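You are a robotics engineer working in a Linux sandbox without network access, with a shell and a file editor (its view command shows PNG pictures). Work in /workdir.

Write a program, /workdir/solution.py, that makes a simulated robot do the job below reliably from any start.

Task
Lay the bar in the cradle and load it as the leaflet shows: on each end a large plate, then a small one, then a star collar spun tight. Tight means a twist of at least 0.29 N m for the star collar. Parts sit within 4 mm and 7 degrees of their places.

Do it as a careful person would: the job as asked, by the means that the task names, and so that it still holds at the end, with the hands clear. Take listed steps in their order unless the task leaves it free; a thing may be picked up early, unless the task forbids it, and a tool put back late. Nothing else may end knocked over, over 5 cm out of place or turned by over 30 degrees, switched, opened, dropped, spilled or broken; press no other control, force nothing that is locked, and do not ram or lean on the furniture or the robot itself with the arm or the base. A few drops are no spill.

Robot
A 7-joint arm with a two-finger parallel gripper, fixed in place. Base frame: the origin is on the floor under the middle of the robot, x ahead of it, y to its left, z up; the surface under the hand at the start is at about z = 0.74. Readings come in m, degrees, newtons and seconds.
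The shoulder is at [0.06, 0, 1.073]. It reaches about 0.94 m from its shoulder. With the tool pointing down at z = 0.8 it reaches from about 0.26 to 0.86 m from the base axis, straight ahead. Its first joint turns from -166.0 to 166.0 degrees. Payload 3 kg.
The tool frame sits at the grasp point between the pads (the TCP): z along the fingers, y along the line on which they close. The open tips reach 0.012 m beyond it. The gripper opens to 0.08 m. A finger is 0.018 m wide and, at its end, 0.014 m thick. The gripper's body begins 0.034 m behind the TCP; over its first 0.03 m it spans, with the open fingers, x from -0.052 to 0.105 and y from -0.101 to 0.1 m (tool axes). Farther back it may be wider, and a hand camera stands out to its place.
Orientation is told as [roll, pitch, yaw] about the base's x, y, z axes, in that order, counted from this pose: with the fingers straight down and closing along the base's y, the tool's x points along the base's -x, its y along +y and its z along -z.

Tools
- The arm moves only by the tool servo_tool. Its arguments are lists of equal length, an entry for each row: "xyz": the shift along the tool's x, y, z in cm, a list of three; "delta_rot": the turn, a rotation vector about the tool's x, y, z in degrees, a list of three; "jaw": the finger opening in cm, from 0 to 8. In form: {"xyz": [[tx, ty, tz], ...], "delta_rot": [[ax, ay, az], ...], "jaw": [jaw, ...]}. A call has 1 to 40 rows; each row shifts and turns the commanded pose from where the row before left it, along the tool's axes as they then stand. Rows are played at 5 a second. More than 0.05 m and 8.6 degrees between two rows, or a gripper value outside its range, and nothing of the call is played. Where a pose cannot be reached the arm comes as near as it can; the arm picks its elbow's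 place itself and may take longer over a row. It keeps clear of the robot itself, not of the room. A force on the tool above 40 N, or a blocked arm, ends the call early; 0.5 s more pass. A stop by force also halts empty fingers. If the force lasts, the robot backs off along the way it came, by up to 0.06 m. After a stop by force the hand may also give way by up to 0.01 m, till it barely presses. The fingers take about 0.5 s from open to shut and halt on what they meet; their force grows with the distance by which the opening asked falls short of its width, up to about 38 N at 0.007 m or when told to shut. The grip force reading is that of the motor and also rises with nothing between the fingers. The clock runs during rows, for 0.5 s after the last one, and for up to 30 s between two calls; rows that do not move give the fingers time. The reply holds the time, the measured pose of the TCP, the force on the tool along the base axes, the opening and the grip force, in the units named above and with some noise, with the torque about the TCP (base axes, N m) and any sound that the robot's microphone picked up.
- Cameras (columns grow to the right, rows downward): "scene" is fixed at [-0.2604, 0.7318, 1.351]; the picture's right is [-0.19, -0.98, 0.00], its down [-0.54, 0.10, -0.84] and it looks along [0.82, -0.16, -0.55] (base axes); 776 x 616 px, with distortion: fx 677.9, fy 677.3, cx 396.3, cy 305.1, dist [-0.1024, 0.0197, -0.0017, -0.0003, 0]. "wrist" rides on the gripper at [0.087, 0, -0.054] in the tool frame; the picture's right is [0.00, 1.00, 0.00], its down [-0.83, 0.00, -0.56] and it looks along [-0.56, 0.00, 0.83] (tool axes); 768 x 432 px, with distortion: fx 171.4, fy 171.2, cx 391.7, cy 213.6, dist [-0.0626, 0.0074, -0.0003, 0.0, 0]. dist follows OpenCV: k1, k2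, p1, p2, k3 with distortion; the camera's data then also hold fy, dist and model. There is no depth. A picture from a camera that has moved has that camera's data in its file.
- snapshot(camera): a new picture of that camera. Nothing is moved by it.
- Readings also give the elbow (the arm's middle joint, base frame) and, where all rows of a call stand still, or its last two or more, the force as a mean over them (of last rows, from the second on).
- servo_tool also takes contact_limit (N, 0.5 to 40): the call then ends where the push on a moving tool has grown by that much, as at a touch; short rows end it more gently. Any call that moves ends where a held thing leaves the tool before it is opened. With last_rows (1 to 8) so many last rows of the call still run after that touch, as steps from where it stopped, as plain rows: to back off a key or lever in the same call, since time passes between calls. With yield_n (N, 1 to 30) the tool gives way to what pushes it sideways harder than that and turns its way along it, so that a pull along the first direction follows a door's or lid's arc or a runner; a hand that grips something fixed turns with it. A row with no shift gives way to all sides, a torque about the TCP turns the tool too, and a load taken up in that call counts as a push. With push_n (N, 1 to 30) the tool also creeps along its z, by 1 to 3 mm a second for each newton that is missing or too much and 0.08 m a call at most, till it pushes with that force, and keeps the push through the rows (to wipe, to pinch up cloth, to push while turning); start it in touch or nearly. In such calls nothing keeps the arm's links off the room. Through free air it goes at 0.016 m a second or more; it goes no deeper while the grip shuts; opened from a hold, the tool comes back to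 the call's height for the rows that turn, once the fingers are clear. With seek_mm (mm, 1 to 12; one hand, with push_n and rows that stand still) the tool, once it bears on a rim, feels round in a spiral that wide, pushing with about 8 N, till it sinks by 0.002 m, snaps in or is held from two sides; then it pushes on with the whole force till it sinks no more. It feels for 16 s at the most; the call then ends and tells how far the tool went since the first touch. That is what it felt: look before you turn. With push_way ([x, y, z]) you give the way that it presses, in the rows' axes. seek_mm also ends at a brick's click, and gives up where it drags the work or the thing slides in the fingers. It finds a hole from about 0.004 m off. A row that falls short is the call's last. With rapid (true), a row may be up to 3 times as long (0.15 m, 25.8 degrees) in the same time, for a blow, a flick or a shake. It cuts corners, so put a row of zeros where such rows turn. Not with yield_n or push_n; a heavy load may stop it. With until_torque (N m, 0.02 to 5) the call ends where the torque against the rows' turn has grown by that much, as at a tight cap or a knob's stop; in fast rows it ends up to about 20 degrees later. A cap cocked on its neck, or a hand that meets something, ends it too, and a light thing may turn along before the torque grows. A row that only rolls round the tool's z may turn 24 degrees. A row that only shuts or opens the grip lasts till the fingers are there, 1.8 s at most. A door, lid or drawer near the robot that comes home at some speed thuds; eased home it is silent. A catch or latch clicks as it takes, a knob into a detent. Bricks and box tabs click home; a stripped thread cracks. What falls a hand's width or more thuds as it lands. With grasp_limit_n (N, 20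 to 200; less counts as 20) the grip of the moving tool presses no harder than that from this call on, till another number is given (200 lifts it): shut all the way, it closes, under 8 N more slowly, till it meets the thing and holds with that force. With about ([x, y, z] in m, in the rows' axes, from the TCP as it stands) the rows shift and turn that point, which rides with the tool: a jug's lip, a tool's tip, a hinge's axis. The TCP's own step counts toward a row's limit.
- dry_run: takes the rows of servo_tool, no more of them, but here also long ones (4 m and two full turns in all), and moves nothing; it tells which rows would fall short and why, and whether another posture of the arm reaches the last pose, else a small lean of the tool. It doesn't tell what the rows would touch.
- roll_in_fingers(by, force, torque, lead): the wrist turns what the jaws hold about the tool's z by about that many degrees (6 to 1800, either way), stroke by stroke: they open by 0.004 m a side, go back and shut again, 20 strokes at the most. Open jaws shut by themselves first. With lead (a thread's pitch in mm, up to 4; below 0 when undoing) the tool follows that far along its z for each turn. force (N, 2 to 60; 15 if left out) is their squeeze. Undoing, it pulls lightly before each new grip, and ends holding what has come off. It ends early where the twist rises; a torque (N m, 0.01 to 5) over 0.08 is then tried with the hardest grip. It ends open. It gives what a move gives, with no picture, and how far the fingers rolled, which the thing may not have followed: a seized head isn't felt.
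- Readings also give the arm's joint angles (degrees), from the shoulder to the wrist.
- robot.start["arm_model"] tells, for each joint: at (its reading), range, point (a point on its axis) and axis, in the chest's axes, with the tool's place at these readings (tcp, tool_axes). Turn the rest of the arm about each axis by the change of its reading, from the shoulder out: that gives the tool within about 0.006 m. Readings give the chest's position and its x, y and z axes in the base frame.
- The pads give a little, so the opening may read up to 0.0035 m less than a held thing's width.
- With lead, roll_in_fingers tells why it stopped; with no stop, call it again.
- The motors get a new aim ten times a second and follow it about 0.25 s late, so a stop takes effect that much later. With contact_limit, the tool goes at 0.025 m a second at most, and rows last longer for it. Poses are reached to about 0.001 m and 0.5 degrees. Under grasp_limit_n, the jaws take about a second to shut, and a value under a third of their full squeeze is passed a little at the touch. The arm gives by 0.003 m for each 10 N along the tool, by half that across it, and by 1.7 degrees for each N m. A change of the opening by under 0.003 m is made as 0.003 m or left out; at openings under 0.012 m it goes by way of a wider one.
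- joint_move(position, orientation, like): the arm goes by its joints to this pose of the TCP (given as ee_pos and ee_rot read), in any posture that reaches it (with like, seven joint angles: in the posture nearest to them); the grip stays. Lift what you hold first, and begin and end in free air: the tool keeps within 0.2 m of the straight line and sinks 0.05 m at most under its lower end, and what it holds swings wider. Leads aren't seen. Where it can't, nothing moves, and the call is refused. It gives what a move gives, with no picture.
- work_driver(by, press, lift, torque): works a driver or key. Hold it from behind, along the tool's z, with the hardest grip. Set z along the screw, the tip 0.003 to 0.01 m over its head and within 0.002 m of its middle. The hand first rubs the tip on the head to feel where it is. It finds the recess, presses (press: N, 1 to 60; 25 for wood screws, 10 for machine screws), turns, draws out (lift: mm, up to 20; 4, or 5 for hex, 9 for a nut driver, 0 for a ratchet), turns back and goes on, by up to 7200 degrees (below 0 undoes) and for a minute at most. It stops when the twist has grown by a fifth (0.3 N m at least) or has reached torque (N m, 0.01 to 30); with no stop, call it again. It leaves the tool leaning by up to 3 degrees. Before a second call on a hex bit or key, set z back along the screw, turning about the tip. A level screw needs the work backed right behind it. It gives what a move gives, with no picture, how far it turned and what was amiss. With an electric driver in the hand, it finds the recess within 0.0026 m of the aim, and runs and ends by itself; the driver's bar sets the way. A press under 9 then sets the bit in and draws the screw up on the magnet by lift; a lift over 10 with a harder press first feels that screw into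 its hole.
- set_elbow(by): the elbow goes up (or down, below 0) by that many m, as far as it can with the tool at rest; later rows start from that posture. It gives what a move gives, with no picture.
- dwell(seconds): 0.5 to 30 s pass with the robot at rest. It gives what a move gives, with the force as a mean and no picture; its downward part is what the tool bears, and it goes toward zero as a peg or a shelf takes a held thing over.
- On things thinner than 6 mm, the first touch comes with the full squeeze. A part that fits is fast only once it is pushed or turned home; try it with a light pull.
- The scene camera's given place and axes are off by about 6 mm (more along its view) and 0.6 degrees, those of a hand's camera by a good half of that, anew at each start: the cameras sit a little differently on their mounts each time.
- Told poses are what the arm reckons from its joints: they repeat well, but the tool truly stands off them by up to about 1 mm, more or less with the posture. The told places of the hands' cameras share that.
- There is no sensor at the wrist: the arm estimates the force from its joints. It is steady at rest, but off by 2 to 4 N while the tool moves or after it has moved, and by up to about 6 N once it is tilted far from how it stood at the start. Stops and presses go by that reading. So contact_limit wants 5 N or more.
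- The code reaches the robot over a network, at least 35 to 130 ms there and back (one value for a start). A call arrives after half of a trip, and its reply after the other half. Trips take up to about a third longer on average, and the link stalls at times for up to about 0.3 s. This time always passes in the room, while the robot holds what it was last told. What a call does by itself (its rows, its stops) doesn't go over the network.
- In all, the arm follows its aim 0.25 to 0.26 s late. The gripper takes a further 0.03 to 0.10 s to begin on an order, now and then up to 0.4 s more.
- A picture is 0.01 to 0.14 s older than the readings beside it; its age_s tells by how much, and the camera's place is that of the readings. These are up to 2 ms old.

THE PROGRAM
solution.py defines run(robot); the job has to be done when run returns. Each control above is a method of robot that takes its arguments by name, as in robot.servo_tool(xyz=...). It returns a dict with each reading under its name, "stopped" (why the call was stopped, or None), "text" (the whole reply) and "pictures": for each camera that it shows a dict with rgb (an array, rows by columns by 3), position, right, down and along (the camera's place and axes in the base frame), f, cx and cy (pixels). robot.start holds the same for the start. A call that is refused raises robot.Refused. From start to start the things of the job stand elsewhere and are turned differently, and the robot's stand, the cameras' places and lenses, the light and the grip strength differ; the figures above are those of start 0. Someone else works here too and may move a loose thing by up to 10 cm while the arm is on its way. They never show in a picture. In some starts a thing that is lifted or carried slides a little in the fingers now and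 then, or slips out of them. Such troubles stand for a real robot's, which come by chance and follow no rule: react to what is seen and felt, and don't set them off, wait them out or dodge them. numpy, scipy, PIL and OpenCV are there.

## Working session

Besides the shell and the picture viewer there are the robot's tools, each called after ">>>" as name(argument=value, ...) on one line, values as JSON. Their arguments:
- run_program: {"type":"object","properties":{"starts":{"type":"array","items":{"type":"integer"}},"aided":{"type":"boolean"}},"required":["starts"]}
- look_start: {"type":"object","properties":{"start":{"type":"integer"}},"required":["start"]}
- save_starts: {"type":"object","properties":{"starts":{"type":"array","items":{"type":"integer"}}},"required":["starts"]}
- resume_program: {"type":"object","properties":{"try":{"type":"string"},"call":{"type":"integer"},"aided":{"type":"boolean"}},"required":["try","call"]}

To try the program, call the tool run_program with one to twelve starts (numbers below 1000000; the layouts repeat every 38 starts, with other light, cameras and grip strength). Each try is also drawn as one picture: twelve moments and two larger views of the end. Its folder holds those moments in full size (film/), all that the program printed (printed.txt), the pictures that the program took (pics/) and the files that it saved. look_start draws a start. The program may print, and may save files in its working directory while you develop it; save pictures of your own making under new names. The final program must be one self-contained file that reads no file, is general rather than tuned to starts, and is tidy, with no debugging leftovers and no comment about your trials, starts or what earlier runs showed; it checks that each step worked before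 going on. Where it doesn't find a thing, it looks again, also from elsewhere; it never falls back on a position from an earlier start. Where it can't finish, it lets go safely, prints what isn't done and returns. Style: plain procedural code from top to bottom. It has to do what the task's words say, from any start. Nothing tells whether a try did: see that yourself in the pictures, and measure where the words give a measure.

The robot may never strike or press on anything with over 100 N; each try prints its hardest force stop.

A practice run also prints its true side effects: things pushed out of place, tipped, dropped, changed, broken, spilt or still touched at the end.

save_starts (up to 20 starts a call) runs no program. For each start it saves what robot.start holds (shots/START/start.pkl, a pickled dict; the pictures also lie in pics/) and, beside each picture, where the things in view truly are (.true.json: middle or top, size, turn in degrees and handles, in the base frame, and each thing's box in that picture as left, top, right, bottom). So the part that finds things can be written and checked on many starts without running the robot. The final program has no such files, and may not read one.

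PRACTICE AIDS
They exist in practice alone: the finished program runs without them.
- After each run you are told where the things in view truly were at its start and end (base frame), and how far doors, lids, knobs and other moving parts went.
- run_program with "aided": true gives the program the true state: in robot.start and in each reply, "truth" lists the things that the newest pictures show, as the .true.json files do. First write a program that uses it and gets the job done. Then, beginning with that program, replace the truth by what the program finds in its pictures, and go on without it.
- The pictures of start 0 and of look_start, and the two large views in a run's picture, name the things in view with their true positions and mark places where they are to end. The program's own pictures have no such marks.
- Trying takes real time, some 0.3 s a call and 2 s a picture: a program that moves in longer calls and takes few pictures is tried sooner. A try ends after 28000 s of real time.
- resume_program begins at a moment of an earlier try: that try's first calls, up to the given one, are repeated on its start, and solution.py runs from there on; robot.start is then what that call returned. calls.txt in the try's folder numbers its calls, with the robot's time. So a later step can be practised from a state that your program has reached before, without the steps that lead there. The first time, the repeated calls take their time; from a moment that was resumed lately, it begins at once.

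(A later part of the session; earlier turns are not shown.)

```bash
cd /workdir && cat src/a_head.py src/g_run.py && cat build.sh && cat tools/dev.py
```

```text
"""Lay the dumbbell bar in its cradle, load the plates and spin the star collars tight."""
from collections import namedtuple
from types import SimpleNamespace

import cv2
import numpy as np
from scipy.ndimage import gaussian_filter, map_coordinates
from scipy.optimize import least_squares
from scipy.spatial.transform import Rotation

AXIS, ACROSS, UP = np.eye(3)
SIDES = (-1, 1)
TOOL_DOWN = np.diag([-1.0, 1.0, -1.0])
SHOULDER = np.array([0.06, 0.0, 1.073])
TABLE = 0.74
BAR_HEIGHT = 0.8245
HOVER = 0.895


class Trouble(Exception):
    """A step did not work."""


# ---------------------------------------------------------------- geometry

def unit(v):
    return np.asarray(v, float) / np.linalg.norm(v)


def rotation(degrees):
    return Rotation.from_rotvec(degrees, degrees=True).as_matrix()


def turn(axis, degrees):
    return rotation(unit(axis) * degrees)


def swing(a, b):
    """The smallest turn from direction a to direction b, as a rotation vector in degrees."""
    axis = np.cross(a, b)
    size = np.linalg.norm(axis)
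    return axis / max(size, 1e-9) * np.degrees(np.arctan2(size, a @ b))


def level(degrees):
    return np.array([np.cos(np.radians(degrees)), np.sin(np.radians(degrees)), 0.0])


def heading(v):
    return np.degrees(np.arctan2(v[1], v[0]))


def wrap(degrees, period=360):
    return (degrees + period / 2) % period - period / 2


def bearing(p):
    return heading(p - SHOULDER)


def reach(p):
    return np.linalg.norm((p - SHOULDER)[..., :2], axis=-1)


def at_height(p, z):
    return np.array([p[0], p[1], z])


def pointing_down(yaw):
    """The tool's attitude with the fingers down and the camera looking toward this heading."""
    return turn(UP, yaw) @ TOOL_DOWN


def lattice(xs, ys, zs):
    return np.stack(np.meshgrid(xs, ys, zs, indexing="ij"), -1).reshape(-1, 3)


def box(x0, x1, y0, y1, z0, z1):
    return lattice((x0, x1), (y0, y1), (z0, z1))


def lathe(radius, x0, x1, bevel=0.0):
    rings = [(x0, radius - bevel), (x1, radius - bevel)] + [(x0 + bevel, radius), (x1 - bevel, radius)] * (bevel > 0)
    return np.array([[x, *(r * level(a)[:2])] for x, r in rings for a in np.arange(0, 360, 7.5)])


def corners_of(shape):
    return np.vstack([corners for _, corners in shape])


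def placed(solids, p, R=np.eye(3)):
    return [(material, p + corners @ R.T) for material, corners in solids]




# ---------------------------------------------------------------- the job

def let_go(arm, scene):
    """Put back what the hand holds, open it and lift it clear."""
    for name in with_load(scene, "hand")[1:]:
        if arm.reading["width"] > 0.006:
            above = [(at_height(p, HOVER + 0.05), R) for p, R in (arm.aim, arm.taken)]
            move(arm, *way(*above), shifted(arm.taken, 0.04 * UP))
            move(arm, arm.taken, step=0.005, rest=1, contact_limit=10)
        scene[name].p, scene[name].on = arm.aim[0], None
    if arm.jaw == 0:
        grip(arm, min(arm.reading["width"] + 0.016, 0.08))
    move(arm, (at_height(arm.aim[0], max(arm.aim[0][2], 0.92)), arm.aim[1]), step=0.015)


def attempt(arm, scene, step, name):
    """Do a step. Where it goes wrong, find the thing again and start the step anew."""
    arm.misses = []
    for tries in range(7):
        try:
            if tries:
                let_go(arm, scene)
                if scene[name].on != "cradle" or tries % 2 == 0:
                    find_again(arm, scene, name)
            return step(arm, scene, name)
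        except (Trouble, arm.robot.Refused) as trouble:
            print(f"Trouble with the {name}: {trouble}.")
    raise Trouble(f"the {name} could not be put in its place")


def check_end(arm, scene, name):
    """Look that a collar still sits against its plates, and spin it on again if not."""
    view_end(arm, scene, name)
    if distance_out(arm, scene, name) > SEATS["collar"] + 0.003:
        spin_collar(arm, scene, name)


def run(robot):
    arm = SimpleNamespace(robot=robot, reading=robot.start, aim=tool_pose(robot.start), jaw=0.08,
                          shift=np.zeros(3), hold=None, taken=None, misses=[])
    steps = [("lay", lay_bar, "bar")]
    for verb, step, kind in (("load", load_plate, "large plate"), ("load", load_plate, "small plate"),
                             ("tighten", load_collar, "collar"), ("check", check_end, "collar")):
        steps += [(verb, step, f"{side} {kind}") for side in ("right", "left")]
    scene = {}
    try:
        scene = survey(arm)
        while steps:
            attempt(arm, scene, *steps[0][1:])
            steps.pop(0)
        print("The dumbbell is loaded and both collars are tight.")
    except (Trouble, robot.Refused) as trouble:
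        print(f"Stopped: {trouble}. Not done:", ", ".join(f"{verb} the {name}" for verb, _, name in steps))
    let_go(arm, scene)
    move(arm, (at_height(arm.aim[0], 1.0), arm.aim[1]), jaw=0.08)
#!/bin/bash
# build.sh [dev [experiment.py]]
cd /workdir; cat src/*.py > solution.py
[ -n "$2" ] && cat $2 >> solution.py
[ -n "$1" ] && cat tools/dev.py >> solution.py
python -m py_compile solution.py && wc -l solution.py


# ======================= dev only =======================
import pickle, traceback, builtins, time as _time, base64
np.set_printoptions(precision=4, suppress=True, linewidth=200)
D = {"truth": None, "calls": 0, "pics": 2, "fits": []}
def log(*a):
    with open("log.txt", "a") as f: builtins.print(*a, file=f)
def print(*a):
    if "notes" in D and str(a[0]).startswith("Trouble"): D["notes"].append("!" + a[0].split(": ", 1)[1].replace("the ", "").replace("right ", "").replace("left ", "")[:28] + "@%d" % D["calls"])
    else: builtins.print(*a)
    log("PRINT", *a)
class Spy:
    def __init__(s, r): s.r = r; s.start = r.start; s.Refused = r.Refused
    def __getattr__(s, k):
        def call(**kw):
            r = getattr(s.r, k)(**kw); D["calls"] += 1
            if "truth" in r and k == "snapshot": D["truth"] = r["truth"]
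            if k == "snapshot":
                r["pictures"][kw["camera"]]["call"] = D["calls"]; log("  [%d] snap %s" % (D["calls"], kw["camera"])); return r
            extra = [l for l in r["text"].split("\n") if not l.startswith(("t:", "ee_", "force:", "wrist_t", "width", "grip_f", "joint", "elbow", "chest", "pictures", "stopped in", "stops so", "mean f"))]
            log("  [%d] %s n%d j%.1f t%.0f p" % (D["calls"], k[:5], len(kw.get("xyz", [])), kw.get("jaw", [0])[0], r["t"]), r["ee_pos"], r["ee_rot"], "F", r["force"], "w", r["width"], r["grip_force"], "q", np.round(r["joint angles"]).astype(int).tolist(), ("STOP " + r["stopped"][:150]) if r["stopped"] else "", " | ".join(extra)[:300])
            return r
        return call
def truth_of(name, p):
    key = {"large plate": "large", "small plate": "small"}.get(name.split(" ", 1)[-1], name.split(" ")[-1])
    T = D["truth"]; T = (T["things"] if isinstance(T, dict) else T) or []
    T = [t for t in T if key in t["name"]]
    return min(T, key=lambda t: np.linalg.norm((t["centre"] - p)[:2])) if T else None
def err(name, thing):
    t = truth_of(name, thing.p)
    if not t: return "%s at %s yaw %.1f" % (name, thing.p, heading(thing.R[:, 0]))
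    d = (thing.p - t["centre"]) * 1e3; flat = name.endswith(("cradle", "stand")); u = unit(thing.R[:, 0] * [1, 1, 0] + 1e-9)
    return "%s err ax %.1f lat %.1f z %.1f yaw %.1f tilt %s" % (name, d @ u, d @ np.cross(UP, u), 0 if flat else d[2], wrap(heading(u) - t["yaw"] - (0 if flat else 90), 180), t["tilt"])
_fit = best_fit
def best_fit(*a, **k):
    r = _fit(*a, **k); D["share"] = r[0]; D.setdefault("shares", []).append(r[0]); return r
_measure = measure
def measure(views, scene, names, freedom, *a, **k):
    before = pickle.dumps(scene); p0 = scene[names[0]].p
    D["shares"] = []
    ok = _measure(views, scene, names, freedom, *a, **k)
    D["fits"].append(dict(calls=[v["picture"].get("call") for v in views], shift=D["arm"].shift, fingers=[v["fingers"] for v in views], before=before, after=pickle.dumps(scene), names=names, freedom=freedom, k=k, truth=D["truth"], share=D["share"]))
    log("MEASURE#%d" % (len(D["fits"]) - 1), ok, "/".join("%.2f" % s for s in D["shares"]), "moved %.1f" % (1e3 * np.linalg.norm(scene[names[0]].p - p0)), "; ".join(err(n, scene[n]) for n in names[:2]))
    return ok
_any_pose = any_pose
def any_pose(views, shape, place, others, seeds):
    score, p, R = r = _any_pose(views, shape, place, others, seeds)
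    t = truth_of({id(BAR): "bar", id(LARGE): "a large plate", id(SMALL): "a small plate", id(COLLAR): "a collar"}[id(shape)], p)
    tilt = np.degrees(np.arccos(abs(R[2, 0])))
    log("POSE %.2f" % score, p, "tilt %.0f" % tilt, "true", t and (np.round(1e3 * (p - t["centre"])), t["tilt"]))
    if "notes" in D: D["notes"].append("[%.2f z%.0f t%.0f r%.2f e%.0f]" % (score, 1e3 * (p[2] - TABLE), tilt, reach(p), 1e3 * np.linalg.norm(p - t["centre"]) if t else -1))
    D.setdefault("poses", []).append(dict(calls=[v["picture"].get("call") for v in views], shift=D["arm"].shift, fingers=[v["fingers"] for v in views], shape=shape, place=place, others=others, seeds=seeds, true=t, found=r))
    pickle.dump(D["poses"], open("poses.pkl", "wb"))
    return r
_choose = choose
def choose(scene, name, grips, misses):
    g = _choose(scene, name, grips, misses); t = scene[name]; pose = t.p + t.R @ g.p, t.R @ g.R; pts = obstacles(scene, [name])
    log("CHOOSE", name, t.on, "cost %.0f" % g.cost, "hand %.1f fingers %.1f" % (1e3 * clearance(pts, pose, HAND), 1e3 * clearance(pts, pose, fingers(g.opening, g.width))), "stretch %.3f roll %.0f" % wrist_room(pose), "lean %.0f" % np.degrees(np.arccos(min(1, -pose[1][2, 2]))))
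    return g
def traced(f):
    def g(*a, **k):
        if a and hasattr(a[0], "robot"): D["arm"] = a[0]
        log(">>", f.__name__, *[x for x in a if isinstance(x, (str, int, float))], "call", D["calls"])
        if f.__name__ in CHECKPOINTS and len(a) > 1:
            pickle.dump(({k: v for k, v in vars(a[0]).items() if k not in ("robot", "reading")}, a[1:]), open("state_%d.pkl" % D["calls"], "wb"))
        r = f(*a, **k)
        if f.__name__ == "survey":
            for n, t in r.items(): log("   ", err(n, t))
        elif f.__name__ in ("find", "search"): log("<<", f.__name__, [(round(x[0], 2), x[1].round(3).tolist(), round(heading(x[2][:, 0]))) for x in r])
        elif isinstance(r, (float, int, bool, str)): log("<<", f.__name__, r)
        if f.__name__ == "wring_collar": D.setdefault("twists", []).append("%s%.2f" % (a[2][0], r))
        return r
    return g
CHECKPOINTS = ("lay_bar", "load_plate", "start_collar", "spin_collar", "find_again", "stand_up")
for _n in CHECKPOINTS + ("survey", "take", "start_on_bar", "distance_out", "stroke_collar", "wring_collar", "look_round", "find", "search", "let_go"):
    if _n in globals(): globals()[_n] = traced(globals()[_n])
_run = run
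def run(robot):
    t0 = _time.time()
    try: (globals().get("experiment") or _run)(Spy(robot))
    except Exception: print(traceback.format_exc()[-700:])
    finally:
        pickle.dump(D["fits"], open("fits.pkl", "wb")); print("calls", D["calls"], "real %.0f" % (_time.time() - t0), *D.get("twists", []))
```

```bash
cd /workdir && cat src/b_models.py src/c_vision.py
```

```text
# ---------------------------------------------------------------- shapes
# A shape is a list of convex solids, each with its material. Its x runs along the bar or the bore.

PRONG = ((0.0147, 0.07), (0.024, 0.07), (0.024, 0.096), (0.019, 0.096), (0.0147, 0.089))
LOBE = [(0, 0)] + [(0.0231 + 0.003 * np.cos(np.radians(6 * a))) * level(a)[:2] for a in range(-30, 31, 5)]
CRADLE = ([("green", box(-0.065, 0.065, -0.08, 0.08, 0, 0.0102))]
          + [("green", box(s * 0.042, s * 0.0537, -0.024, 0.024, 0.01, 0.07)) for s in SIDES]
          + [("green", np.array([[s * x, t * y, z] for x in (0.042, 0.0537) for y, z in PRONG]))
             for s in SIDES for t in SIDES])
BAR = ([("black", lathe(0.0139, -0.0558, 0.0558))]
       + [("chrome", lathe(0.0218, s * 0.0558, s * 0.0612)) for s in SIDES]
       + [("chrome", lathe(0.0118, s * 0.0612, s * 0.1078)) for s in SIDES])
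LARGE = [("teal", lathe(0.046, -0.0065, 0.0065, bevel=0.0015))]
SMALL = [("orange", lathe(0.036, -0.0058, 0.0058, bevel=0.0015))]
COLLAR = ([("chrome", np.array([[x, y, z] for x in (-0.0062, 0.0062) for y, z in LOBE]) @ turn(AXIS, a))
           for a in range(0, 360, 60)] + [("chrome", lathe(0.0175, -0.009, 0.009))])
STAND = ([("wood", box(-0.08, 0.08, -0.045, 0.045, 0, 0.006))]
         + [("wood", box(x - 0.003, x + 0.003, -0.04, 0.04, 0.006, 0.022))
            for x in (-0.062, -0.042, -0.0095, 0.0092, 0.039, 0.0645)])
LEAFLET = [("paper", lattice(np.linspace(-0.21, 0.21, 15), np.linspace(0.006, 0.32, 12), [0]) @ turn(AXIS, -54))]
HAND = [box(-0.02, 0.02, -0.1, 0.1, -0.05, -0.034), box(-0.032, 0.032, -0.1, 0.1, -0.1, -0.05),
        box(0.02, 0.105, -0.03, 0.03, -0.1, -0.034), box(-0.055, 0.055, -0.055, 0.055, -0.27, -0.064)]
PADS = np.array([[-0.0006, s * 0.0455, 0.0026] for s in SIDES])
HEADINGS = [turn(UP, a) for a in range(0, 360, 10)]

# What sets a material apart: a mix of the logarithms of red, green and blue, its least value, its fall at an edge.
TRAITS = {"teal": ((-1, 1, 0), 0.28, 0.2), "orange": ((1, -1, 0), 0.34, 0.2), "green": ((-1, 1, 0), 0.09, 0.08),
          "black": ((0, -1, 0), 0.8, 0.25), "wood": ((0, 1, -1), 0.14, 0.09)}

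# Where the parts stand in a stand, how far from the bar's middle they belong, and the thread's pitch.
SLOTS = {"large plate": np.array([-0.052, 0, 0.054]), "small plate": np.array([0, 0, 0.044]),
         "collar": np.array([0.052, 0, 0.032])}
SEATS = {"large plate": 0.0675, "small plate": 0.08, "collar": 0.0945}
BORE = 0.0128
PITCH = 0.002
TIGHT = 0.29
TRIES = [(0, 0.0003)] * 2 + [(r * level(a))[:2] for r in (0.0022, 0.004) for a in range(90, 450, 60)]


# ---------------------------------------------------------------- seeing

def ramp(x, zero, one):
    return np.clip((x - zero) / (one - zero), 0, 1)


def make_view(picture, shift=np.zeros(3)):
    """A picture with its camera, moved by shift along its own axes, and maps: of each material's colour,
    of the edges (complex, their direction doubled) and of the grey glints by which chrome shows."""
    rgb = picture["rgb"].astype(np.float32) + 4
    grey = rgb.mean(2)
    low, high = np.percentile(grey, [55, 90])
    rgb /= np.median(rgb[(grey >= low) & (grey <= high)], 0)
    log = np.log(cv2.GaussianBlur(rgb, (0, 0), 0.9))
    red, blue, light = log[..., 0] - log[..., 1], log[..., 2] - log[..., 1], log[..., 1]
    neutral = ramp(blue, -0.13, -0.07) * ramp(red, 0.11, 0.06)
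    maps = {
        "teal": ramp(red, -0.2, -0.32),
        "orange": ramp(red, 0.26, 0.36),
        "green": ramp(red, -0.05, -0.1) * ramp(red, -0.32, -0.22) * ramp(light, -0.1, -0.25),
        "black": ramp(light, -0.55, -0.8) * ramp(red, -0.12, -0.07) * neutral,
        "wood": ramp(blue, -0.07, -0.13) * ramp(red, 0.36, 0.26) * ramp(light, -0.25, -0.45),
    }
    down, right = np.gradient(log, axis=(0, 1))
    slope = right + 1j * down
    plain = slope[..., 1] * cv2.erode(neutral * ramp(red, -0.11, -0.06), np.ones((3, 3)))
    busy = gaussian_filter(abs(plain) ** 2, 4) - abs(gaussian_filter(plain ** 2, 4))
    axes = np.array([picture["right"], picture["down"], picture["along"]])
    return {"eye": np.array(picture["position"]) + shift @ axes, "axes": axes, "picture": picture, "maps": maps,
            "rgb": cv2.GaussianBlur(rgb, (0, 0), 0.6), "last_row": 325 if picture["f"] < 400 else grey.shape[0],
            "edges": (slope ** 2).mean(2) / ((abs(slope) ** 2).mean(2) + 0.015 ** 2),
            "glints": ramp(np.sqrt(abs(busy)), 0.006, 0.042), "fingers": []}


def project(view, points):
    lens = view["picture"]
    q = (points - view["eye"]) @ view["axes"].T
    depth = np.maximum(q[..., 2], 1e-3)
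    x, y = q[..., 0] / depth, q[..., 1] / depth
    k1, k2, p1, p2, k3 = lens["dist"]
    r2 = x * x + y * y
    gain = 1 + r2 * (k1 + r2 * (k2 + r2 * k3))
    pixels = np.stack([lens["f"] * (x * gain + 2 * p1 * x * y + p2 * (r2 + 2 * x * x)) + lens["cx"],
                       lens["fy"] * (y * gain + p1 * (r2 + 2 * y * y) + 2 * p2 * x * y) + lens["cy"]], -1)
    return np.where((r2 < 7)[..., None], pixels, -1.0)


def in_view(view, pixels):
    return (pixels > 1).all(-1) & (pixels < [view["rgb"].shape[1] - 2, view["last_row"] - 2]).all(-1)


def sample(image, pixels):
    return map_coordinates(image, [pixels[..., 1], pixels[..., 0]], order=1, mode="nearest")


def camera_shift(pictures, p, R):
    """How far the wrist camera is off its told place, from where the open pads show. p, R: the last tool pose."""
    grey = np.max([g / np.median(g) for g in (picture["rgb"].mean(2) for picture in pictures)], 0)
    seen = []
    for left in (260, 395):
        part = cv2.GaussianBlur(grey, (0, 0), 0.6)[240:325, left:left + 135]
        square = np.ones((5, 5))
        dark = cv2.morphologyEx((part < 0.62).astype(np.uint8), cv2.MORPH_OPEN, square)
        count, labels, stats, _ = cv2.connectedComponentsWithStats(dark)
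        if count < 2:
            raise Trouble("the finger pads do not show")
        pad = labels == 1 + stats[1:, cv2.CC_STAT_AREA].argmax()
        black, white = np.median(part[pad]), np.maximum(cv2.dilate(part, square), 0.7)
        weight = cv2.dilate(pad.astype(np.uint8), square) * ramp((part - black) / (white - black), 0.7, 0.3)
        rows, columns = np.indices(part.shape)
        seen += [left + np.average(columns, weights=weight), 240 + np.average(rows, weights=weight)]
    view = make_view(pictures[-1])
    return least_squares(lambda shift: project(view, p + PADS @ R.T - shift @ view["axes"]).ravel() - seen,
                         np.zeros(3), x_scale=1e-3).x


def silhouettes(view, solids):
    """For each solid in front of the camera: its material, rim corners, their flat image, and its distance."""
    found = []
    for material, corners in solids:
        q = (corners - view["eye"]) @ view["axes"].T
        if q[:, 2].min() > 0.01:
            flat = view["picture"]["f"] * q[:, :2] / q[:, 2:]
            ring = cv2.convexHull(flat.astype(np.float32), returnPoints=False).ravel()
            ring = np.append(ring, ring[0])
            found.append((material, corners[ring], flat[ring], np.linalg.norm(q.mean(0))))
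    return found


def outline(view, solids, others=()):
    """Points on the visible rim of the solids, with their pixel normals, material by material."""
    own = silhouettes(view, solids)
    covers = own + silhouettes(view, list(others) + view["fingers"])
    found = []
    for material, corners, flat, _ in own:
        run = np.append(0, np.cumsum(np.linalg.norm(np.diff(flat, axis=0), axis=1)))
        marks = np.linspace(0, run[-1], int(np.clip(run[-1] / 2.5, 12, 150)), endpoint=False) + 0.3
        points, ahead = (np.stack([np.interp(m, run, c) for c in corners.T], 1) for m in (marks, marks + 0.05))
        q = (points - view["eye"]) @ view["axes"].T
        spots = view["picture"]["f"] * q[:, :2] / q[:, 2:]
        pixels = project(view, points)
        keep = in_view(view, pixels) & (points[:, 2] > TABLE + 0.004)
        low, high = flat.min(0), flat.max(0)
        for other, _, rim, distance in covers:
            if rim is not flat and (rim.min(0) < high).all() and (rim.max(0) > low).all():
                side = np.diff(rim, axis=0)
                inward = np.stack([-side[:, 1], side[:, 0]], 1) / (np.linalg.norm(side, axis=1)[:, None] + 1e-9)
                covered = (spots @ inward.T - (rim[:-1] * inward).sum(1)).min(1) > -1.0
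                keep &= ~(covered & ((other == material) | (distance < np.linalg.norm(q, axis=1))))
        tangent = project(view, ahead) - pixels
        normal = np.stack([tangent[:, 1], -tangent[:, 0]], 1) / (np.linalg.norm(tangent, axis=1)[:, None] + 1e-12)
        found.append((material, points[keep], normal[keep]))
    return found


def edge_offsets(view, material, pixels, normals, span):
    """How far along each normal the material's edge lies, and how clear that edge is."""
    steps = np.arange(-span - 3, span + 3.01, 0.5)
    line = pixels[:, None] + steps[None, :, None] * normals[:, None]
    colour = np.stack([sample(view["rgb"][..., k], line) for k in range(3)], -1)
    slope = np.linalg.norm(colour[:, 7:-5] - colour[:, 5:-7], axis=-1)
    clear = np.zeros_like(slope)
    clear[:, 1:-1] = (slope[:, 1:-1] >= slope[:, :-2]) & (slope[:, 1:-1] > slope[:, 2:])
    clear *= ramp(slope / colour[:, 6:-6].mean(-1), 0.025, 0.12)
    if material in TRAITS:
        weights, least, drop = TRAITS[material]
        trait = np.log(colour) @ weights
        inside = np.maximum(trait[:, :-12], trait[:, 2:-10])
        clear *= ramp(inside, 0.5 * least, least) * (0.15 + 0.85 * ramp(inside - trait[:, 12:], 0.2 * drop, drop))
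    best = (clear * (0.2 + slope) * np.exp(-0.7 * (steps[6:-6] / span) ** 2)).argmax(1).clip(1, slope.shape[1] - 2)
    a, b, c = (slope[np.arange(len(best)), best + k] for k in (-1, 0, 1))
    fine = np.clip(0.25 * (a - c) / np.minimum(a - 2 * b + c, -1e-6), -0.25, 0.25)
    return steps[6:-6][best] + fine, clear[np.arange(len(best)), best]


def fit(views, shape, p, R, freedom, others, spans, axes=None):
    """Move a shape onto the edges in the views. Gives how much of its rim was seen there, and its pose.

    freedom is the doubt in the first guess along (mm) and about (degrees) the axes, by default its own."""
    scale = np.array(freedom, float) * np.repeat([0.001, np.pi / 180], 3)
    state, share = np.zeros(6), 0.0
    for span in spans:
        frame = R if axes is None else axes
        slopes, errors, weights = [np.zeros((0, 6))], [[]], [[]]
        for view in views:
            for material, points, normals in outline(view, placed(shape, p, R), others):
                pixels = project(view, points)
                offset, clear = edge_offsets(view, material, pixels, normals, span)
                moves = list(frame.T) + [np.cross(axis, points - p) for axis in frame.T]
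                slopes.append(np.stack([((project(view, points + 1e-5 * m) - pixels) * normals).sum(1) / 1e-5
                                        for m in moves], 1) * scale)
                errors.append(offset)
                weights.append(clear)
        slopes, errors, weights = (np.concatenate(x) for x in (slopes, errors, weights))
        if len(errors) < 10:
            return 0.0, p, R
        step = np.zeros(6)
        for spread in np.geomspace(span, 0.25 * span, 6):
            w = weights / (1 + ((errors - slopes @ step) / spread) ** 2) ** 2
            step = np.linalg.solve(slopes.T @ (slopes * w[:, None]) + 4 * np.eye(6),
                                   slopes.T @ (w * errors) - 4 * state)
        state += step
        p, R = p + frame @ (step * scale)[:3], Rotation.from_rotvec(frame @ (step * scale)[3:]).as_matrix() @ R
        share = np.mean((weights > 0.25) & (abs(errors - slopes @ step) < 1.0))
    return (share + best_match(views, shape, p[None], R, others)[0]) / 2, p, R


def best_fit(views, shape, p, R, freedom, others=(), spans=(10, 8, 6, 4, 3, 2, 2), axes=None, shifts=()):
    """Fit from the first guess and, unless that is clearly right, from the shifts and from all doubtful sides."""
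    first = fit(views, shape, p, R, freedom, others, spans, axes)
    if first[0] > 0.66:
        return first
    sides = [s * 0.0015 * doubt * axis for doubt, axis in zip(freedom, (R if axes is None else axes).T)
             for s in SIDES if doubt >= 2]
    more = [fit(views, shape, p + shift, R, freedom, others, spans[-5:], axes) for shift in [*shifts, *sides]]
    return max([first] + more, key=lambda f: f[0] + 0.03 * (f is first))


def contrast(view, shape, spots, R):
    """For each spot: the sum over the shape's rim of its colour just inside less just outside, and the count."""
    middle = spots.mean(0)
    margin = max(2.0, 0.005 * view["picture"]["f"] / np.linalg.norm(middle - view["eye"]))
    total, count = np.zeros(len(spots)), 0
    for material, points, normals in outline(view, placed(shape, middle, R)):
        if material in view["maps"]:
            pixels = project(view, spots[:, None] + points[::3] - middle)
            inside, outside = (sample(view["maps"][material], pixels + s * margin * normals[::3]) for s in SIDES)
            total, count = total + (inside - outside).sum(1), count + pixels.shape[1]
    return total, count


def search(views, shape, centre, radius, attitudes, count=4):
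    """The likeliest poses of a shape about a centre and at its height, by colour alone, best first."""
    size = np.ptp(shape[0][1], axis=0).max()
    steps = np.arange(-radius - size, radius + size, 0.006)
    grid = centre + np.stack(np.meshgrid(steps, steps, [0.0]), -1)[:, :, 0]
    pixels = [project(view, grid) for view in views]
    seen = np.array([in_view(view, px) for view, px in zip(views, pixels)])
    colour = np.array([sample(view["maps"].get(shape[0][0], view["glints"]), px) for view, px in zip(views, pixels)])
    agreed = ((colour * seen).sum(0) / np.maximum(seen.sum(0), min(2, len(views)))) ** 2
    rough = cv2.GaussianBlur(agreed, (0, 0), 2.5) - cv2.GaussianBlur(agreed, (0, 0), size / 0.012)
    rough[(np.linalg.norm(grid - centre, axis=-1) > radius) | (reach(grid) > 0.93)] = -1
    found = []
    for _ in range(count):
        distance = np.linalg.norm(grid - grid.reshape(-1, 3)[rough.argmax()], axis=-1)
        spots, scores = grid[distance < 0.5 * size], []
        for R in attitudes:
            totals, counts = zip(*(contrast(view, shape, spots, R) for view in views))
            scores.append(sum(totals) / max(sum(counts), 15))
        k, n = np.unravel_index(np.argmax(scores), np.shape(scores))
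        rough[(distance < 0.4 * size) | (np.linalg.norm(grid - spots[n], axis=-1) < 0.7 * size)] = -1
        found.append((scores[k][n], spots[n], attitudes[k]))
    found.sort(key=lambda f: -f[0])
    return [f for i, f in enumerate(found) if all(np.linalg.norm(f[1] - g[1]) > 0.7 * size for g in found[:i])]


def find(views, shape, centre, radius, attitudes=HEADINGS, count=4):
    """Poses of a shape that stands on the table, found by colour and borne out by its edges, best first."""
    found = [best_fit(views, shape, p, R, (5, 5, 0, 0, 0, 6), spans=(6, 5, 4, 3, 2, 2))
             for score, p, R in search(views, shape, centre, radius, attitudes, count) if score > 0.2]
    return sorted((f for f in found if f[0] > 0.37), key=lambda f: -f[0])


def best_match(views, shape, spots, R, others=()):
    """The spot at which a shape's rim and bore lie most along the edges in the views: the score and the pose."""
    middle, total, count = spots.mean(0), np.zeros(len(spots)), 20 * len(views)
    for view in views:
        face = corners_of(shape)[:, 0].max() * np.sign((view["eye"] - middle) @ R[:, 0])
        bore = [("bore", lathe(BORE, face, face))] * int(abs(face) < 0.01)
        for _, points, normals in sum((outline(view, placed(part, middle, R), others) for part in (shape, bore)), []):
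            pixels = project(view, spots[:, None] + points - middle)
            seen = in_view(view, pixels)
            columns, rows = np.moveaxis(np.round(pixels).astype(int) * seen[..., None], -1, 0)
            total += ((view["edges"][rows, columns] * seen) @ (normals @ [1, -1j]) ** 2).real
            count += len(points)
    return total.max() / count, spots[total.argmax()], R


def any_pose(views, shape, place, others, seeds):
    """How a fallen shape lies or leans about a place, unless one of the seeds (spots, attitude) does better."""
    corners = corners_of(shape)
    if shape is BAR:
        attitudes = [turn(UP, a) @ turn(ACROSS, tilt) for tilt in (0, 6, 15) for a in range(0, 360, 8)]
    else:
        attitudes = [turn(UP, a) @ turn(ACROSS, tilt) for tilt, step in ((90, 360), (70, 60), (45, 30), (22, 24), (0, 20))
                     for a in range(0, 360 if tilt else 180, step)]
    steps, fine = np.arange(-0.016, 0.017, 0.002), np.arange(-2, 3) * 0.0012
    seeds = seeds + [(at_height(place, TABLE + lift - (corners @ R[2]).min()) + lattice(steps, steps, [0]), R)
                     for R in attitudes for lift in (0.001, 0.009, 0.02)]
    found = [best_match(views, shape, spots, R @ turn(AXIS, a))
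             for spots, R in seeds for a in ((0, 20, 40) if shape is COLLAR else (0,))]
    for keep, size in ((10, 9), (5, 5), (3, 5)):
        found = [max((best_match(views, shape, p + lattice(fine, fine, fine), R @ rotation(size * axis))
                      for axis in (0 * UP, *np.eye(3), *-np.eye(3))), key=lambda f: f[0])
                 for _, p, R in sorted(found, key=lambda f: -f[0])[:keep]]
    return max((fit(views, shape, p, R, (3, 3, 3, 6, 6, 6), others, (3, 3, 2, 2)) for _, p, R in found),
               key=lambda f: f[0])
```

```bash
cd /workdir && cat src/d_motion.py src/e_scene.py
```

```text
# ---------------------------------------------------------------- moving
# A pose is a pair of a point and a rotation matrix. The scene maps names to things, each with its shape,
# its pose (p, R) and what it is on: a stand, the cradle, the hand, or None for the table.
# A grip is a pose of the tool in a thing's own axes, with its cost, the opening on the way in, the width
# when shut, and whether a part can go on the bar in it.
Grip = namedtuple("Grip", "cost p R opening width direct", defaults=(True,))


def tool_pose(reading):
    R = Rotation.from_euler("xyz", reading["ee_rot"], degrees=True).as_matrix() @ TOOL_DOWN
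    return np.array(reading["ee_pos"]), R


def shifted(pose, by):
    return pose[0] + by, pose[1]


def move(arm, *poses, jaw=None, step=0.03, rest=0, **options):
    """Go through the poses in straight lines, then rest. False where the arm was stopped or fell short."""
    arm.jaw = arm.jaw if jaw is None else jaw
    (p, R), rows = arm.aim, []
    for goal, attitude in poses:
        angle = np.degrees(Rotation.from_matrix(R.T @ attitude).magnitude())
        for left in range(int(max(np.linalg.norm(goal - p) / step, angle / 7.6)) + 1, 0, -1):
            shift = np.round(100 * R.T @ (goal - p) / left, 2)
            spin = np.round(Rotation.from_matrix(R.T @ attitude).as_rotvec(degrees=True) / left, 2)
            rows.append((shift.tolist(), spin.tolist()))
            p, R = p + R @ shift / 100, R @ rotation(spin)
    rows += [([0, 0, 0], [0, 0, 0])] * rest
    arm.aim = p, R
    for first in range(0, len(rows), 40):
        xyz, spins = map(list, zip(*rows[first:first + 40]))
        arm.reading = arm.robot.servo_tool(xyz=xyz, delta_rot=spins, jaw=[100 * arm.jaw] * len(xyz), **options)
        if arm.reading["stopped"] or "out of reach" in arm.reading["text"]:
            arm.aim = tool_pose(arm.reading)
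            return False
    return True


def grip(arm, opening):
    move(arm, jaw=opening, rest=2)
    return arm.reading["width"]


def settle(arm, pose, **options):
    """Go to a pose in free air and take out what the readings show to be left over."""
    for _ in range(2):
        arrived = move(arm, pose, rest=1, **options)
        arm.aim = tool_pose(arm.reading)
        if not arrived:
            return False
    return True


def shortfall(arm, pose, direction):
    return (pose[0] - tool_pose(arm.reading)[0]) @ direction


def wrist_room(pose):
    """What is left of the arm's stretch (m) at a pose, and the roll of the wrist (degrees) there."""
    p, R = pose
    x, y, z = (SHOULDER - p + 0.207 * R[:, 2]) @ R
    return 0.708 - np.hypot(z, np.hypot(x, y) - 0.088), 45 + wrap(heading((x, y)) - 45)


def fingers(opening, width):
    """The room that the fingers take as they close from the opening to the width."""
    return [box(-0.009, 0.009, s * width / 2, s * (opening / 2 + 0.014), -0.034, 0.012) for s in SIDES]


def with_load(scene, base):
    return [base] + [name for name, thing in scene.items() if thing.on == base]


def solids_of(scene, but=()):
    return [solid for name, t in scene.items() if name not in but for solid in placed(t.shape, t.p, t.R)]


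def obstacles(scene, but=()):
    """Points on and between the corners of the things that are not in the hand."""
    solids = solids_of(scene, [*but, *with_load(scene, "hand")])
    points = np.vstack([np.zeros(3)] + [c + part * (np.roll(c, k, 0) - c) for _, c in solids
                                        for k in (1, 2, len(c) // 2) for part in np.arange(0, 1, 0.15)])
    return points[np.unique(np.round(points / 0.005), axis=0, return_index=True)[1]]


def clearance(points, pose, bodies, floor=TABLE):
    """The least gap (below 0: overlap) between the points or the floor and boxes that ride with the tool."""
    p, R = pose
    local, gaps = (points - p) @ R, []
    for body in bodies:
        beyond = np.maximum(body.min(0) - local, local - body.max(0))
        gaps += [(np.linalg.norm(beyond.clip(0), axis=1) + beyond.max(1).clip(None, 0)).min(),
                 (p[2] + body @ R[2]).min() - floor]
    return min(gaps)


def choose(scene, name, grips, misses):
    """The cheapest of the grips that is in reach, clear of other things and unlike the attitudes that missed."""
    thing, points = scene[name], obstacles(scene, but=[name])

    def merit(choice):
        pose = thing.p + thing.R @ choice.p, thing.R @ choice.R
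        stretch, roll = wrist_room(pose)
        fault = min(0, stretch + 0.004, (142 - abs(roll - 45)) / 1000, clearance(points, pose, HAND) - 0.006,
                    clearance(points, pose, fingers(choice.opening, choice.width)))
        alike = sum(np.trace(R.T @ pose[1]) > 2.9 for R in misses)
        return 1e4 * fault - choice.cost - 0.02 * abs(roll - 20) - 60 * alike

    return max(grips, key=merit)


def way(start, goal):
    """Poses from one to the other, with the wrist turning the way round that its joint allows."""
    ends = []
    for p, R in (start, goal):
        lean = swing(-UP, R[:, 2])
        yaw = heading(-rotation(-lean) @ R[:, 0])
        ends.append(np.array([*p, *lean, bearing(p) + 45 + wrap(yaw - bearing(p) - 45)]))
    change = ends[1] - ends[0]
    count = int(max(np.linalg.norm(change[:3]) / 0.028, np.linalg.norm(change[3:]) / 7)) + 2
    return [(x[:3], rotation(x[3:6]) @ pointing_down(x[6])) for x in np.linspace(*ends, count)]


def travel(arm, scene, goal, jaw=None):
    """Go to a pose by the lowest way that keeps the hand and its load clear of everything."""
    half = max(arm.reading["width"], jaw or 0) / 2 + 0.02
    bodies = HAND + [box(-0.01, 0.01, -half, half, -0.034, 0.012)]
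    for thing in scene.values():
        if thing.on == "hand":
            bodies += [corners for _, corners in placed(thing.shape, *arm.hold)]
    points = obstacles(scene)
    wanted = min(0.015, clearance(points, arm.aim, bodies), clearance(points, goal, bodies)) - 0.002
    for lift in np.arange(0, 0.15, 0.02):
        poses = way(shifted(arm.aim, lift * UP), shifted(goal, lift * UP))
        if min(clearance(points, pose, bodies) for pose in poses) > max(wanted, 0.004):
            break
    if not move(arm, *poses, goal, jaw=jaw, rest=1):
        raise Trouble(arm.reading["stopped"] or "the place is out of reach")
    arm.aim = tool_pose(arm.reading)


# ---------------------------------------------------------------- keeping track of things

def look(arm):
    view = make_view(arm.robot.snapshot(camera="wrist")["pictures"]["wrist"], arm.shift)
    half = arm.reading["width"] / 2
    fingers = [("finger", box(-0.01, 0.01, s * half, s * (half + 0.018), -0.034, 0.012)) for s in SIDES]
    view["fingers"] = placed(fingers, *tool_pose(arm.reading))
    return view


def joint_shape(scene, names):
    """The things as one shape, in the axes of the first."""
    first = scene[names[0]]
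    return [solid for name in names
            for solid in placed(scene[name].shape, (scene[name].p - first.p) @ first.R, first.R.T @ scene[name].R)]


def put(scene, names, p, R):
    """Give the first thing this pose, and take the others along."""
    origin, change = scene[names[0]].p, R @ scene[names[0]].R.T
    for name in names:
        scene[name].p = p + change @ (scene[name].p - origin)
        scene[name].R = Rotation.from_matrix(change @ scene[name].R).as_matrix()


def measure(views, scene, names, freedom, least=0.33, **options):
    """Fit things that move as one, and note their new pose if enough of their rim was seen."""
    first, others = scene[names[0]], solids_of(scene, but=[*names, "leaflet"])
    seen, p, R = best_fit(views, joint_shape(scene, names), first.p, first.R, freedom, others, **options)
    if seen > least:
        put(scene, names, p, R)
    return seen > least


def lookouts(centre):
    """Poses from which the wrist camera sees the table about a place, from three sides."""
    az = bearing(centre)
    middle = at_height(SHOULDER + level(az) * np.clip(reach(centre) - 0.12, 0.45, 0.68), 1.0)
    return [(middle + level(az + 90) * 0.1 * s, pointing_down(az + 50 * s)) for s in (-1, 0, 1)]


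def look_round(arm, scene, centre):
    views = []
    for pose in lookouts(centre):
        travel(arm, scene, pose)
        views.append(look(arm))
    return views


def look_closely(arm, scene, place):
    az, views = bearing(place), []
    for yaw in (-80, 0, 80):
        travel(arm, scene, (at_height(SHOULDER + level(az) * min(reach(place), 0.78), 0.9), pointing_down(az + yaw)))
        views.append(look(arm))
    return views


def locate(arm, scene, base, views=None, least=0.42):
    """Bring up to date the place of a thing on the table and its load. Where it has gone, look round for it."""
    names, thing = with_load(scene, base), scene[base]
    views = views or [look(arm)]
    if measure(views, scene, names, (4, 4, 0, 0, 0, 3), least, axes=np.eye(3)):
        return views
    attitudes = [turn(UP, a) @ thing.R for a in range(-60, 61, 10)]
    found = find(views, joint_shape(scene, names), thing.p, 0.14, attitudes)
    if not found:
        views = look_round(arm, scene, thing.p)
        found = find(views, joint_shape(scene, names), thing.p, 0.25, attitudes, count=6)
    if not found:
        raise Trouble(f"the {base} was not found")
    put(scene, names, *found[0][1:])
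    return views


def hover(arm, scene, name, grips):
    """Hold the hand over a thing, freshly measured from there. Gives the grip and the pose in which to take it."""
    thing = scene[name]
    for least in (0.42, 0.38, 0.34, 0.3, 0.26):
        choice = choose(scene, name, grips, arm.misses)
        above = at_height(thing.p + thing.R @ choice.p, HOVER), thing.R @ choice.R
        travel(arm, scene, above, jaw=choice.opening)
        views = locate(arm, scene, thing.on or name, least=least)
        if thing.on and not measure(views, scene, [name], (1, 3, 0, 5, 0, 2), spans=(6, 4, 3, 2, 2)):
            raise Trouble(f"the {name} is not in its place")
        if len(views) == 1 and np.linalg.norm((thing.p + thing.R @ choice.p - above[0])[:2]) < 0.015:
            return choice, (thing.p + thing.R @ choice.p, thing.R @ choice.R)
    raise Trouble(f"the {name} could not be pinned down")


def outward(scene, name):
    """The direction from the middle of the cradle to the end that a part belongs on."""
    u = scene["cradle"].R[:, 0]
    leftward = u * np.sign(u @ level(bearing(scene["cradle"].p) + 90))
    return leftward if name.startswith("left") else -leftward


def likely_places(views, scene, shape, centre, radius):
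    """Places about a centre where a shape's material shows and no known thing accounts for it, best first."""
    material, steps = shape[0][0], np.arange(-radius - 0.1, radius + 0.1, 0.004)
    grid = at_height(centre, 0.762) + lattice(steps, steps, [0])
    known = [solid for solid in solids_of(scene) if solid[0] in (material, "black")]
    votes, seen = 0, 0
    for view in views:
        free = np.ones_like(view["glints"], np.float32)
        for _, rim, _, _ in silhouettes(view, known + view["fingers"]):
            if (project(view, rim) != -1).all():
                cv2.fillConvexPoly(free, project(view, rim).astype(np.int32), 0)
        pixels = project(view, grid)
        weight = in_view(view, pixels) * sample(cv2.erode(free, np.ones((7, 7))), pixels)
        votes += weight * np.sqrt(sample(view["maps"].get(material, view["glints"]), pixels))
        seen += weight
    x, y, _ = ((grid - scene["leaflet"].p) @ scene["leaflet"].R).T
    agreed = ((votes / np.maximum(seen, 2)) ** 4 * ((abs(x) > 0.22) | (y < 0))).reshape(len(steps), -1)
    size = np.ptp(corners_of([solid for solid in shape if solid[0] == material]), axis=0).max()
    distance = np.linalg.norm((grid - centre)[:, :2], axis=1)
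    score = (gaussian_filter(agreed, size / 0.016) - gaussian_filter(agreed, size / 0.004)).ravel()
    score *= np.exp(-distance / 0.4) * (distance < radius) * (reach(grid) < 0.95)
    places = []
    while score.max() > 0.04 and len(places) < 3:
        places.append(grid[score.argmax()])
        score[np.linalg.norm(grid - places[-1], axis=1) < size] = 0
    return places


def note_pose(scene, name, p, R):
    """Note how a thing was found: on the bar, back in its slot, or loose."""
    thing, (side, _, kind) = scene[name], name.partition(" ")
    R = R @ turn(UP, 180 * (R[2, 0] < 0))
    R = max((R @ turn(AXIS, a) for a in range(0, 360, 60 if thing.shape is COLLAR else 3)), key=lambda R: R[2, 2])
    thing.p, thing.R, thing.on = p, R, None
    if kind:
        bar, stand, axis = scene["bar"], scene[f"{side} stand"], R[:, 0]
        for base, centre in (("cradle", bar.p + (p - bar.p) @ bar.R[:, 0] * bar.R[:, 0]),
                             (f"{side} stand", stand.p + stand.R @ SLOTS[kind])):
            u = scene[base].R[:, 0] * np.sign(scene[base].R[:, 0] @ axis)
            if np.linalg.norm(p - centre) < 0.005 and u @ axis > 0.97:
                thing.p, thing.R, thing.on = centre, rotation(swing(axis, u)) @ R, base
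        half = corners_of(thing.shape)[:, 0].max()
        if axis @ UP > 0.98 and p[2] < TABLE + half + 0.003:
            thing.p, thing.R = at_height(p, TABLE + half), rotation(swing(axis, UP)) @ R


def find_again(arm, scene, name):
    """Search about its last known place for a thing that has fallen or gone astray, last of all on the bar."""
    thing, cradle = scene[name], scene["cradle"]
    rest = {other: scene[other] for other in scene if other != name}
    seats = at_height(cradle.p, BAR_HEIGHT) + np.outer(np.arange(-0.02, 0.021, 0.002) + 0.09 * (name != "bar"),
                                                       outward(scene, name))
    on_bar = [(seats[10], [(seats, cradle.R)])] * int(np.linalg.norm(seats[10] - thing.p) < 0.06)
    for aside in (0, 0.2, -0.2):
        views = look_round(arm, rest, thing.p + aside * level(bearing(thing.p) + 90))
        for place, seeds in [(place, []) for place in likely_places(views, rest, thing.shape, thing.p, 0.35)] + on_bar:
            views = look_closely(arm, rest, place)
            place = (likely_places(views, rest, thing.shape, place, 0.04) + [place])[0]
            seen, p, R = any_pose(views, thing.shape, place, solids_of(rest, but=["leaflet"]), seeds)
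            if seen > 0.43:
                return note_pose(scene, name, p, R)
    raise Trouble(f"the {name} was not found")


def find_leaflet(views, scene):
    """The leaflet stands behind the cradle. Its room is how far before it the table is known to reach."""
    across = heading(scene["right stand"].p - scene["left stand"].p)
    spots = [lattice(np.arange(x, x + 0.08, 0.005), np.arange(0.06, 0.17, 0.004), [0])
             for x in np.arange(-0.24, 0.2, 0.08)]
    attitudes = [turn(UP, across + a) for a in range(-20, 21, 2)]
    _, p, R = max((best_match(views, LEAFLET, scene["cradle"].p + part @ R.T, R) for R in attitudes for part in spots),
                  key=lambda f: f[0])
    return SimpleNamespace(shape=LEAFLET, p=p, R=R, on=None, room=(p - scene["bar"].p) @ R[:, 1])


def survey(arm):
    """Find the cradle, the bar, the two stands with their parts and the leaflet, and set the wrist camera right."""
    scene, pictures = {}, dict(arm.robot.start["pictures"])
    first = pictures["wrist"]
    for attempt in range(4):
        views = [make_view(picture) for picture in pictures.values()]
        score, centre, _ = search(views, CRADLE, np.array([0.4, 0.2, TABLE]), 0.8, HEADINGS[:18], count=6)[0]
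        if score > 0.28:
            break
        p = at_height(arm.aim[0], 1.1)
        travel(arm, scene, (p, pointing_down(bearing(p) + 60 * (attempt - 1))))
        pictures = {camera: arm.robot.snapshot(camera=camera)["pictures"][camera] for camera in pictures}
    else:
        raise Trouble("the cradle was not found")
    pictures = [view["picture"] for view in look_round(arm, scene, centre)]
    arm.shift = camera_shift([first] + pictures, *tool_pose(arm.reading))
    views = [make_view(picture, arm.shift) for picture in pictures]
    loaded = LARGE + placed(SMALL, SLOTS["small plate"] - SLOTS["large plate"]) + placed(STAND, -SLOTS["large plate"])
    for aside in (-0.12, 0.12, None):
        cradles = find(views, CRADLE, centre, 0.15, HEADINGS[:18])
        bars = find(views, BAR, at_height(centre, 0.762), 0.35, HEADINGS[:18], count=6)
        stands = find(views, loaded, centre + SLOTS["large plate"][2] * UP, 0.55)[:2]
        if cradles and bars and len(stands) == 2:
            break
        if aside is None:
            raise Trouble("the cradle, the bar and both stands were not all found")
        views = look_round(arm, scene, centre + aside * level(bearing(centre) + 90))
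    scene["cradle"] = SimpleNamespace(shape=CRADLE, p=cradles[0][1], R=cradles[0][2], on=None)
    scene["bar"] = SimpleNamespace(shape=BAR, p=bars[0][1], R=bars[0][2], on=None)
    for side, (_, p, R) in zip(("right", "left"), sorted(stands, key=lambda stand: bearing(stand[1]))):
        p = p - R @ SLOTS["large plate"]
        scene[f"{side} stand"] = SimpleNamespace(shape=STAND, p=p, R=R, on=None)
        for kind, shape in (("large plate", LARGE), ("small plate", SMALL), ("collar", COLLAR)):
            scene[f"{side} {kind}"] = SimpleNamespace(shape=shape, p=p + R @ SLOTS[kind], R=R, on=f"{side} stand")
    scene["leaflet"] = find_leaflet(views, scene)
    return scene
```

```bash
cd /workdir && cat tools/wr.py; cat tools/sub.py; cat tools/lg.sh; ls tools; ls runs | tr '\n' ' '; ls runs/039_start30 | tr '\n' ' '; head -30 tools/exp_drop.py
```

```text
import re,sys,glob,numpy as np
for r in sorted(glob.glob('runs/'+sys.argv[1]+'*')):
    L=open(r+'/log.txt').read().split('\n'); n=0
    for i,l in enumerate(L):
        if l.startswith('>> spin_collar'): n=0
        if l.startswith('>> stroke_collar'): n+=1
        if l.startswith('>> wring'):
            rows=[]
            for m in L[i+1:]:
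                if m.startswith('<< wring') or m.startswith('PRINT'): break
                g=re.search(r'j([\d.]+) t\d+ p \[(.*?)\] \[.*?\] F \[(.*?)\] w ([\d.]+) ([\d.]+)',m)
                if g: rows.append((float(g[1]),np.array(eval(g[2])),np.array(eval(g[3])),float(g[4]),float(g[5])))
            ks=[j for j,x in enumerate(rows) if x[0]==0]
            if not ks: continue
            k=ks[0]; a=np.radians(float(l.split()[4])); F0=rows[k-1][2][2]; z0=rows[k-1][1][2]
            S=[rows[j] for j in ks[:-1] or ks]
            print(r[-7:].strip('_'),l.split()[2][0],'n%d a%s G%.0f'%(n,l.split()[4][:3],S[0][4]),'F',' '.join('%.0f'%(x[2][2]-F0) for x in S),'| w',' '.join('%.0f'%(x[3]*1e4-600) for x in S[::2]),'| dz %.1f %.1f'%((S[0][1][2]-z0)*1e3,(S[-1][1][2]-z0)*1e3))
def sub(f,a,b):
    s=open(f).read(); assert s.count(a)==1,(f,a,s.count(a)); open(f,'w').write(s.replace(a,b))
def between(f,a,b,new):
    s=open(f).read(); i=s.index(a); j=s.index(b,i) if b else len(s); open(f,'w').write(s[:i]+new+s[j:])
#!/bin/bash
# lg.sh run from to  -> compact log lines between calls
awk -v a=$2 -v b=$3 '{ if (match($0,/^  \[[0-9]+\]/)) n=substr($0,4,RLENGTH-4)+0; if (n>=a && n<=b) print }' runs/$1/log.txt | grep -v "snap wrist\|>> search\|>> find" | sed 's/servo //; s/np.float64//g; s/, /,/g; s/ tilt [0-9]*//g; s/stopped in //; s/(the readings.*//; s/; the commanded.*//' | cut -c1-${4:-170}
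base.py
bench.py
bench_find.py
bench_pose.py
cam.py
data.py
dev.py
diag.py
drift.py
exp_batch.py
exp_drop.py
exp_span.py
exp_thread.py
fits.py
ik.py
lay.py
lay2.py
lg.sh
mont.py
park.py
pr.sh
samples.py
shares.py
sub.py
summ.py
summ2.py
sw.py
topview.py
vis.py
worst.py
wr.py
003_start10 004_start1 005_start1 006_start1 007_start1 008_start1 009_start3 010_start3 011_start0 012_start0 013_start1 014_start21 015_start21 015_start37 016_start37 017_start37 018_start37 019_start37 020_start37 021_start37 022_start37 023_start37 024_start37 025_start37 026_start0 026_start1 026_start10 026_start16 026_start17 026_start2 026_start3 026_start4 026_start5 026_start6 026_start7 026_start8 027_start37 028_start37 029_start37 030_start37 031_start37 032_start0 032_start1 032_start10 032_start16 032_start17 032_start18 032_start2 032_start23 032_start3 032_start37 032_start4 032_start5 033_start2 033_start23 033_start3 034_start1 034_start11 034_start17 034_start20 034_start3 034_start30 034_start4 034_start5 034_start6 034_start7 034_start8 034_start9 035_start12 035_start13 035_start14 035_start15 035_start19 035_start21 036_start0 036_start1 036_start10 036_start13 036_start14 036_start19 036_start20 036_start26 036_start3 036_start31 036_start35 036_start8 037_start12 037_start15 037_start21 037_start22 037_start24 037_start27 037_start28 037_start29 038_start0 038_start12 038_start13 038_start15 038_start16 038_start18 038_start2 038_start21 038_start23 038_start25 038_start3 038_start30 039_start13 039_start30 039_start47 039_start60 039_start62 039_start65 039_start66 039_start67 039_start70 039_start71 039_start72 039_start74 calls.txt film film.png fits.pkl log.txt pics printed.txt solution.py state_109.pkl state_12.pkl state_125.pkl state_147.pkl state_168.pkl state_184.pkl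 state_471.pkl state_487.pkl state_93.pkl 

DROP = {"armed": False}
_line_up = line_up
def line_up(arm, scene, name, goal, freedom):
    if not DROP["armed"]: return _line_up(arm, scene, name, goal, freedom)
    DROP["armed"] = False
    poses = way(arm.aim, goal())
    k = int(DROP["rng"].integers(1, len(poses)))
    (p, R), rows, jaws = arm.aim, [], []
    for i, (g, A) in enumerate(poses[:k + 2]):
        rows.append(((100 * R.T @ (g - p)).round(2).tolist(), Rotation.from_matrix(R.T @ A).as_rotvec(degrees=True).round(2).tolist()))
        p, R = g, A
        jaws.append(0 if i < k else 100 * (arm.reading["width"] + 0.012))
    rows += [([0, 0, 0], [0, 0, 0])] * 2; jaws += [100 * (arm.reading["width"] + 0.012)] * 2
    arm.reading = arm.robot.servo_tool(xyz=[r[0] for r in rows[:40]], delta_rot=[r[1] for r in rows[:40]], jaw=jaws[:40])
    arm.aim = tool_pose(arm.reading); arm.jaw = jaws[-1] / 100
    scene[name].p, scene[name].on = arm.aim[0], None
    raise Trouble("forced %d/%d" % (k, len(poses)))
def short_collar(arm, scene, name):
    if scene[name].on != "cradle": start_collar(arm, scene, name)
    view_end(arm, scene, name); distance_out(arm, scene, name)
    stroke_collar(arm, scene, name, [stroke_range(scene, name)[1]] * 3)
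def experiment(robot):
    arm = SimpleNamespace(robot=robot, reading=robot.start, aim=tool_pose(robot.start), jaw=0.08,
                          shift=np.zeros(3), hold=None, taken=None, misses=[])
    scene = survey(arm)
    DROP["rng"] = np.random.default_rng(int(1e5 * abs(scene["bar"].p[0])))
    steps = [(lay_bar, "bar")] + [(short_collar if kind == "collar" else load_plate, f"{side} {kind}") for kind in SEATS for side in ("right", "left")]
    result = []
```

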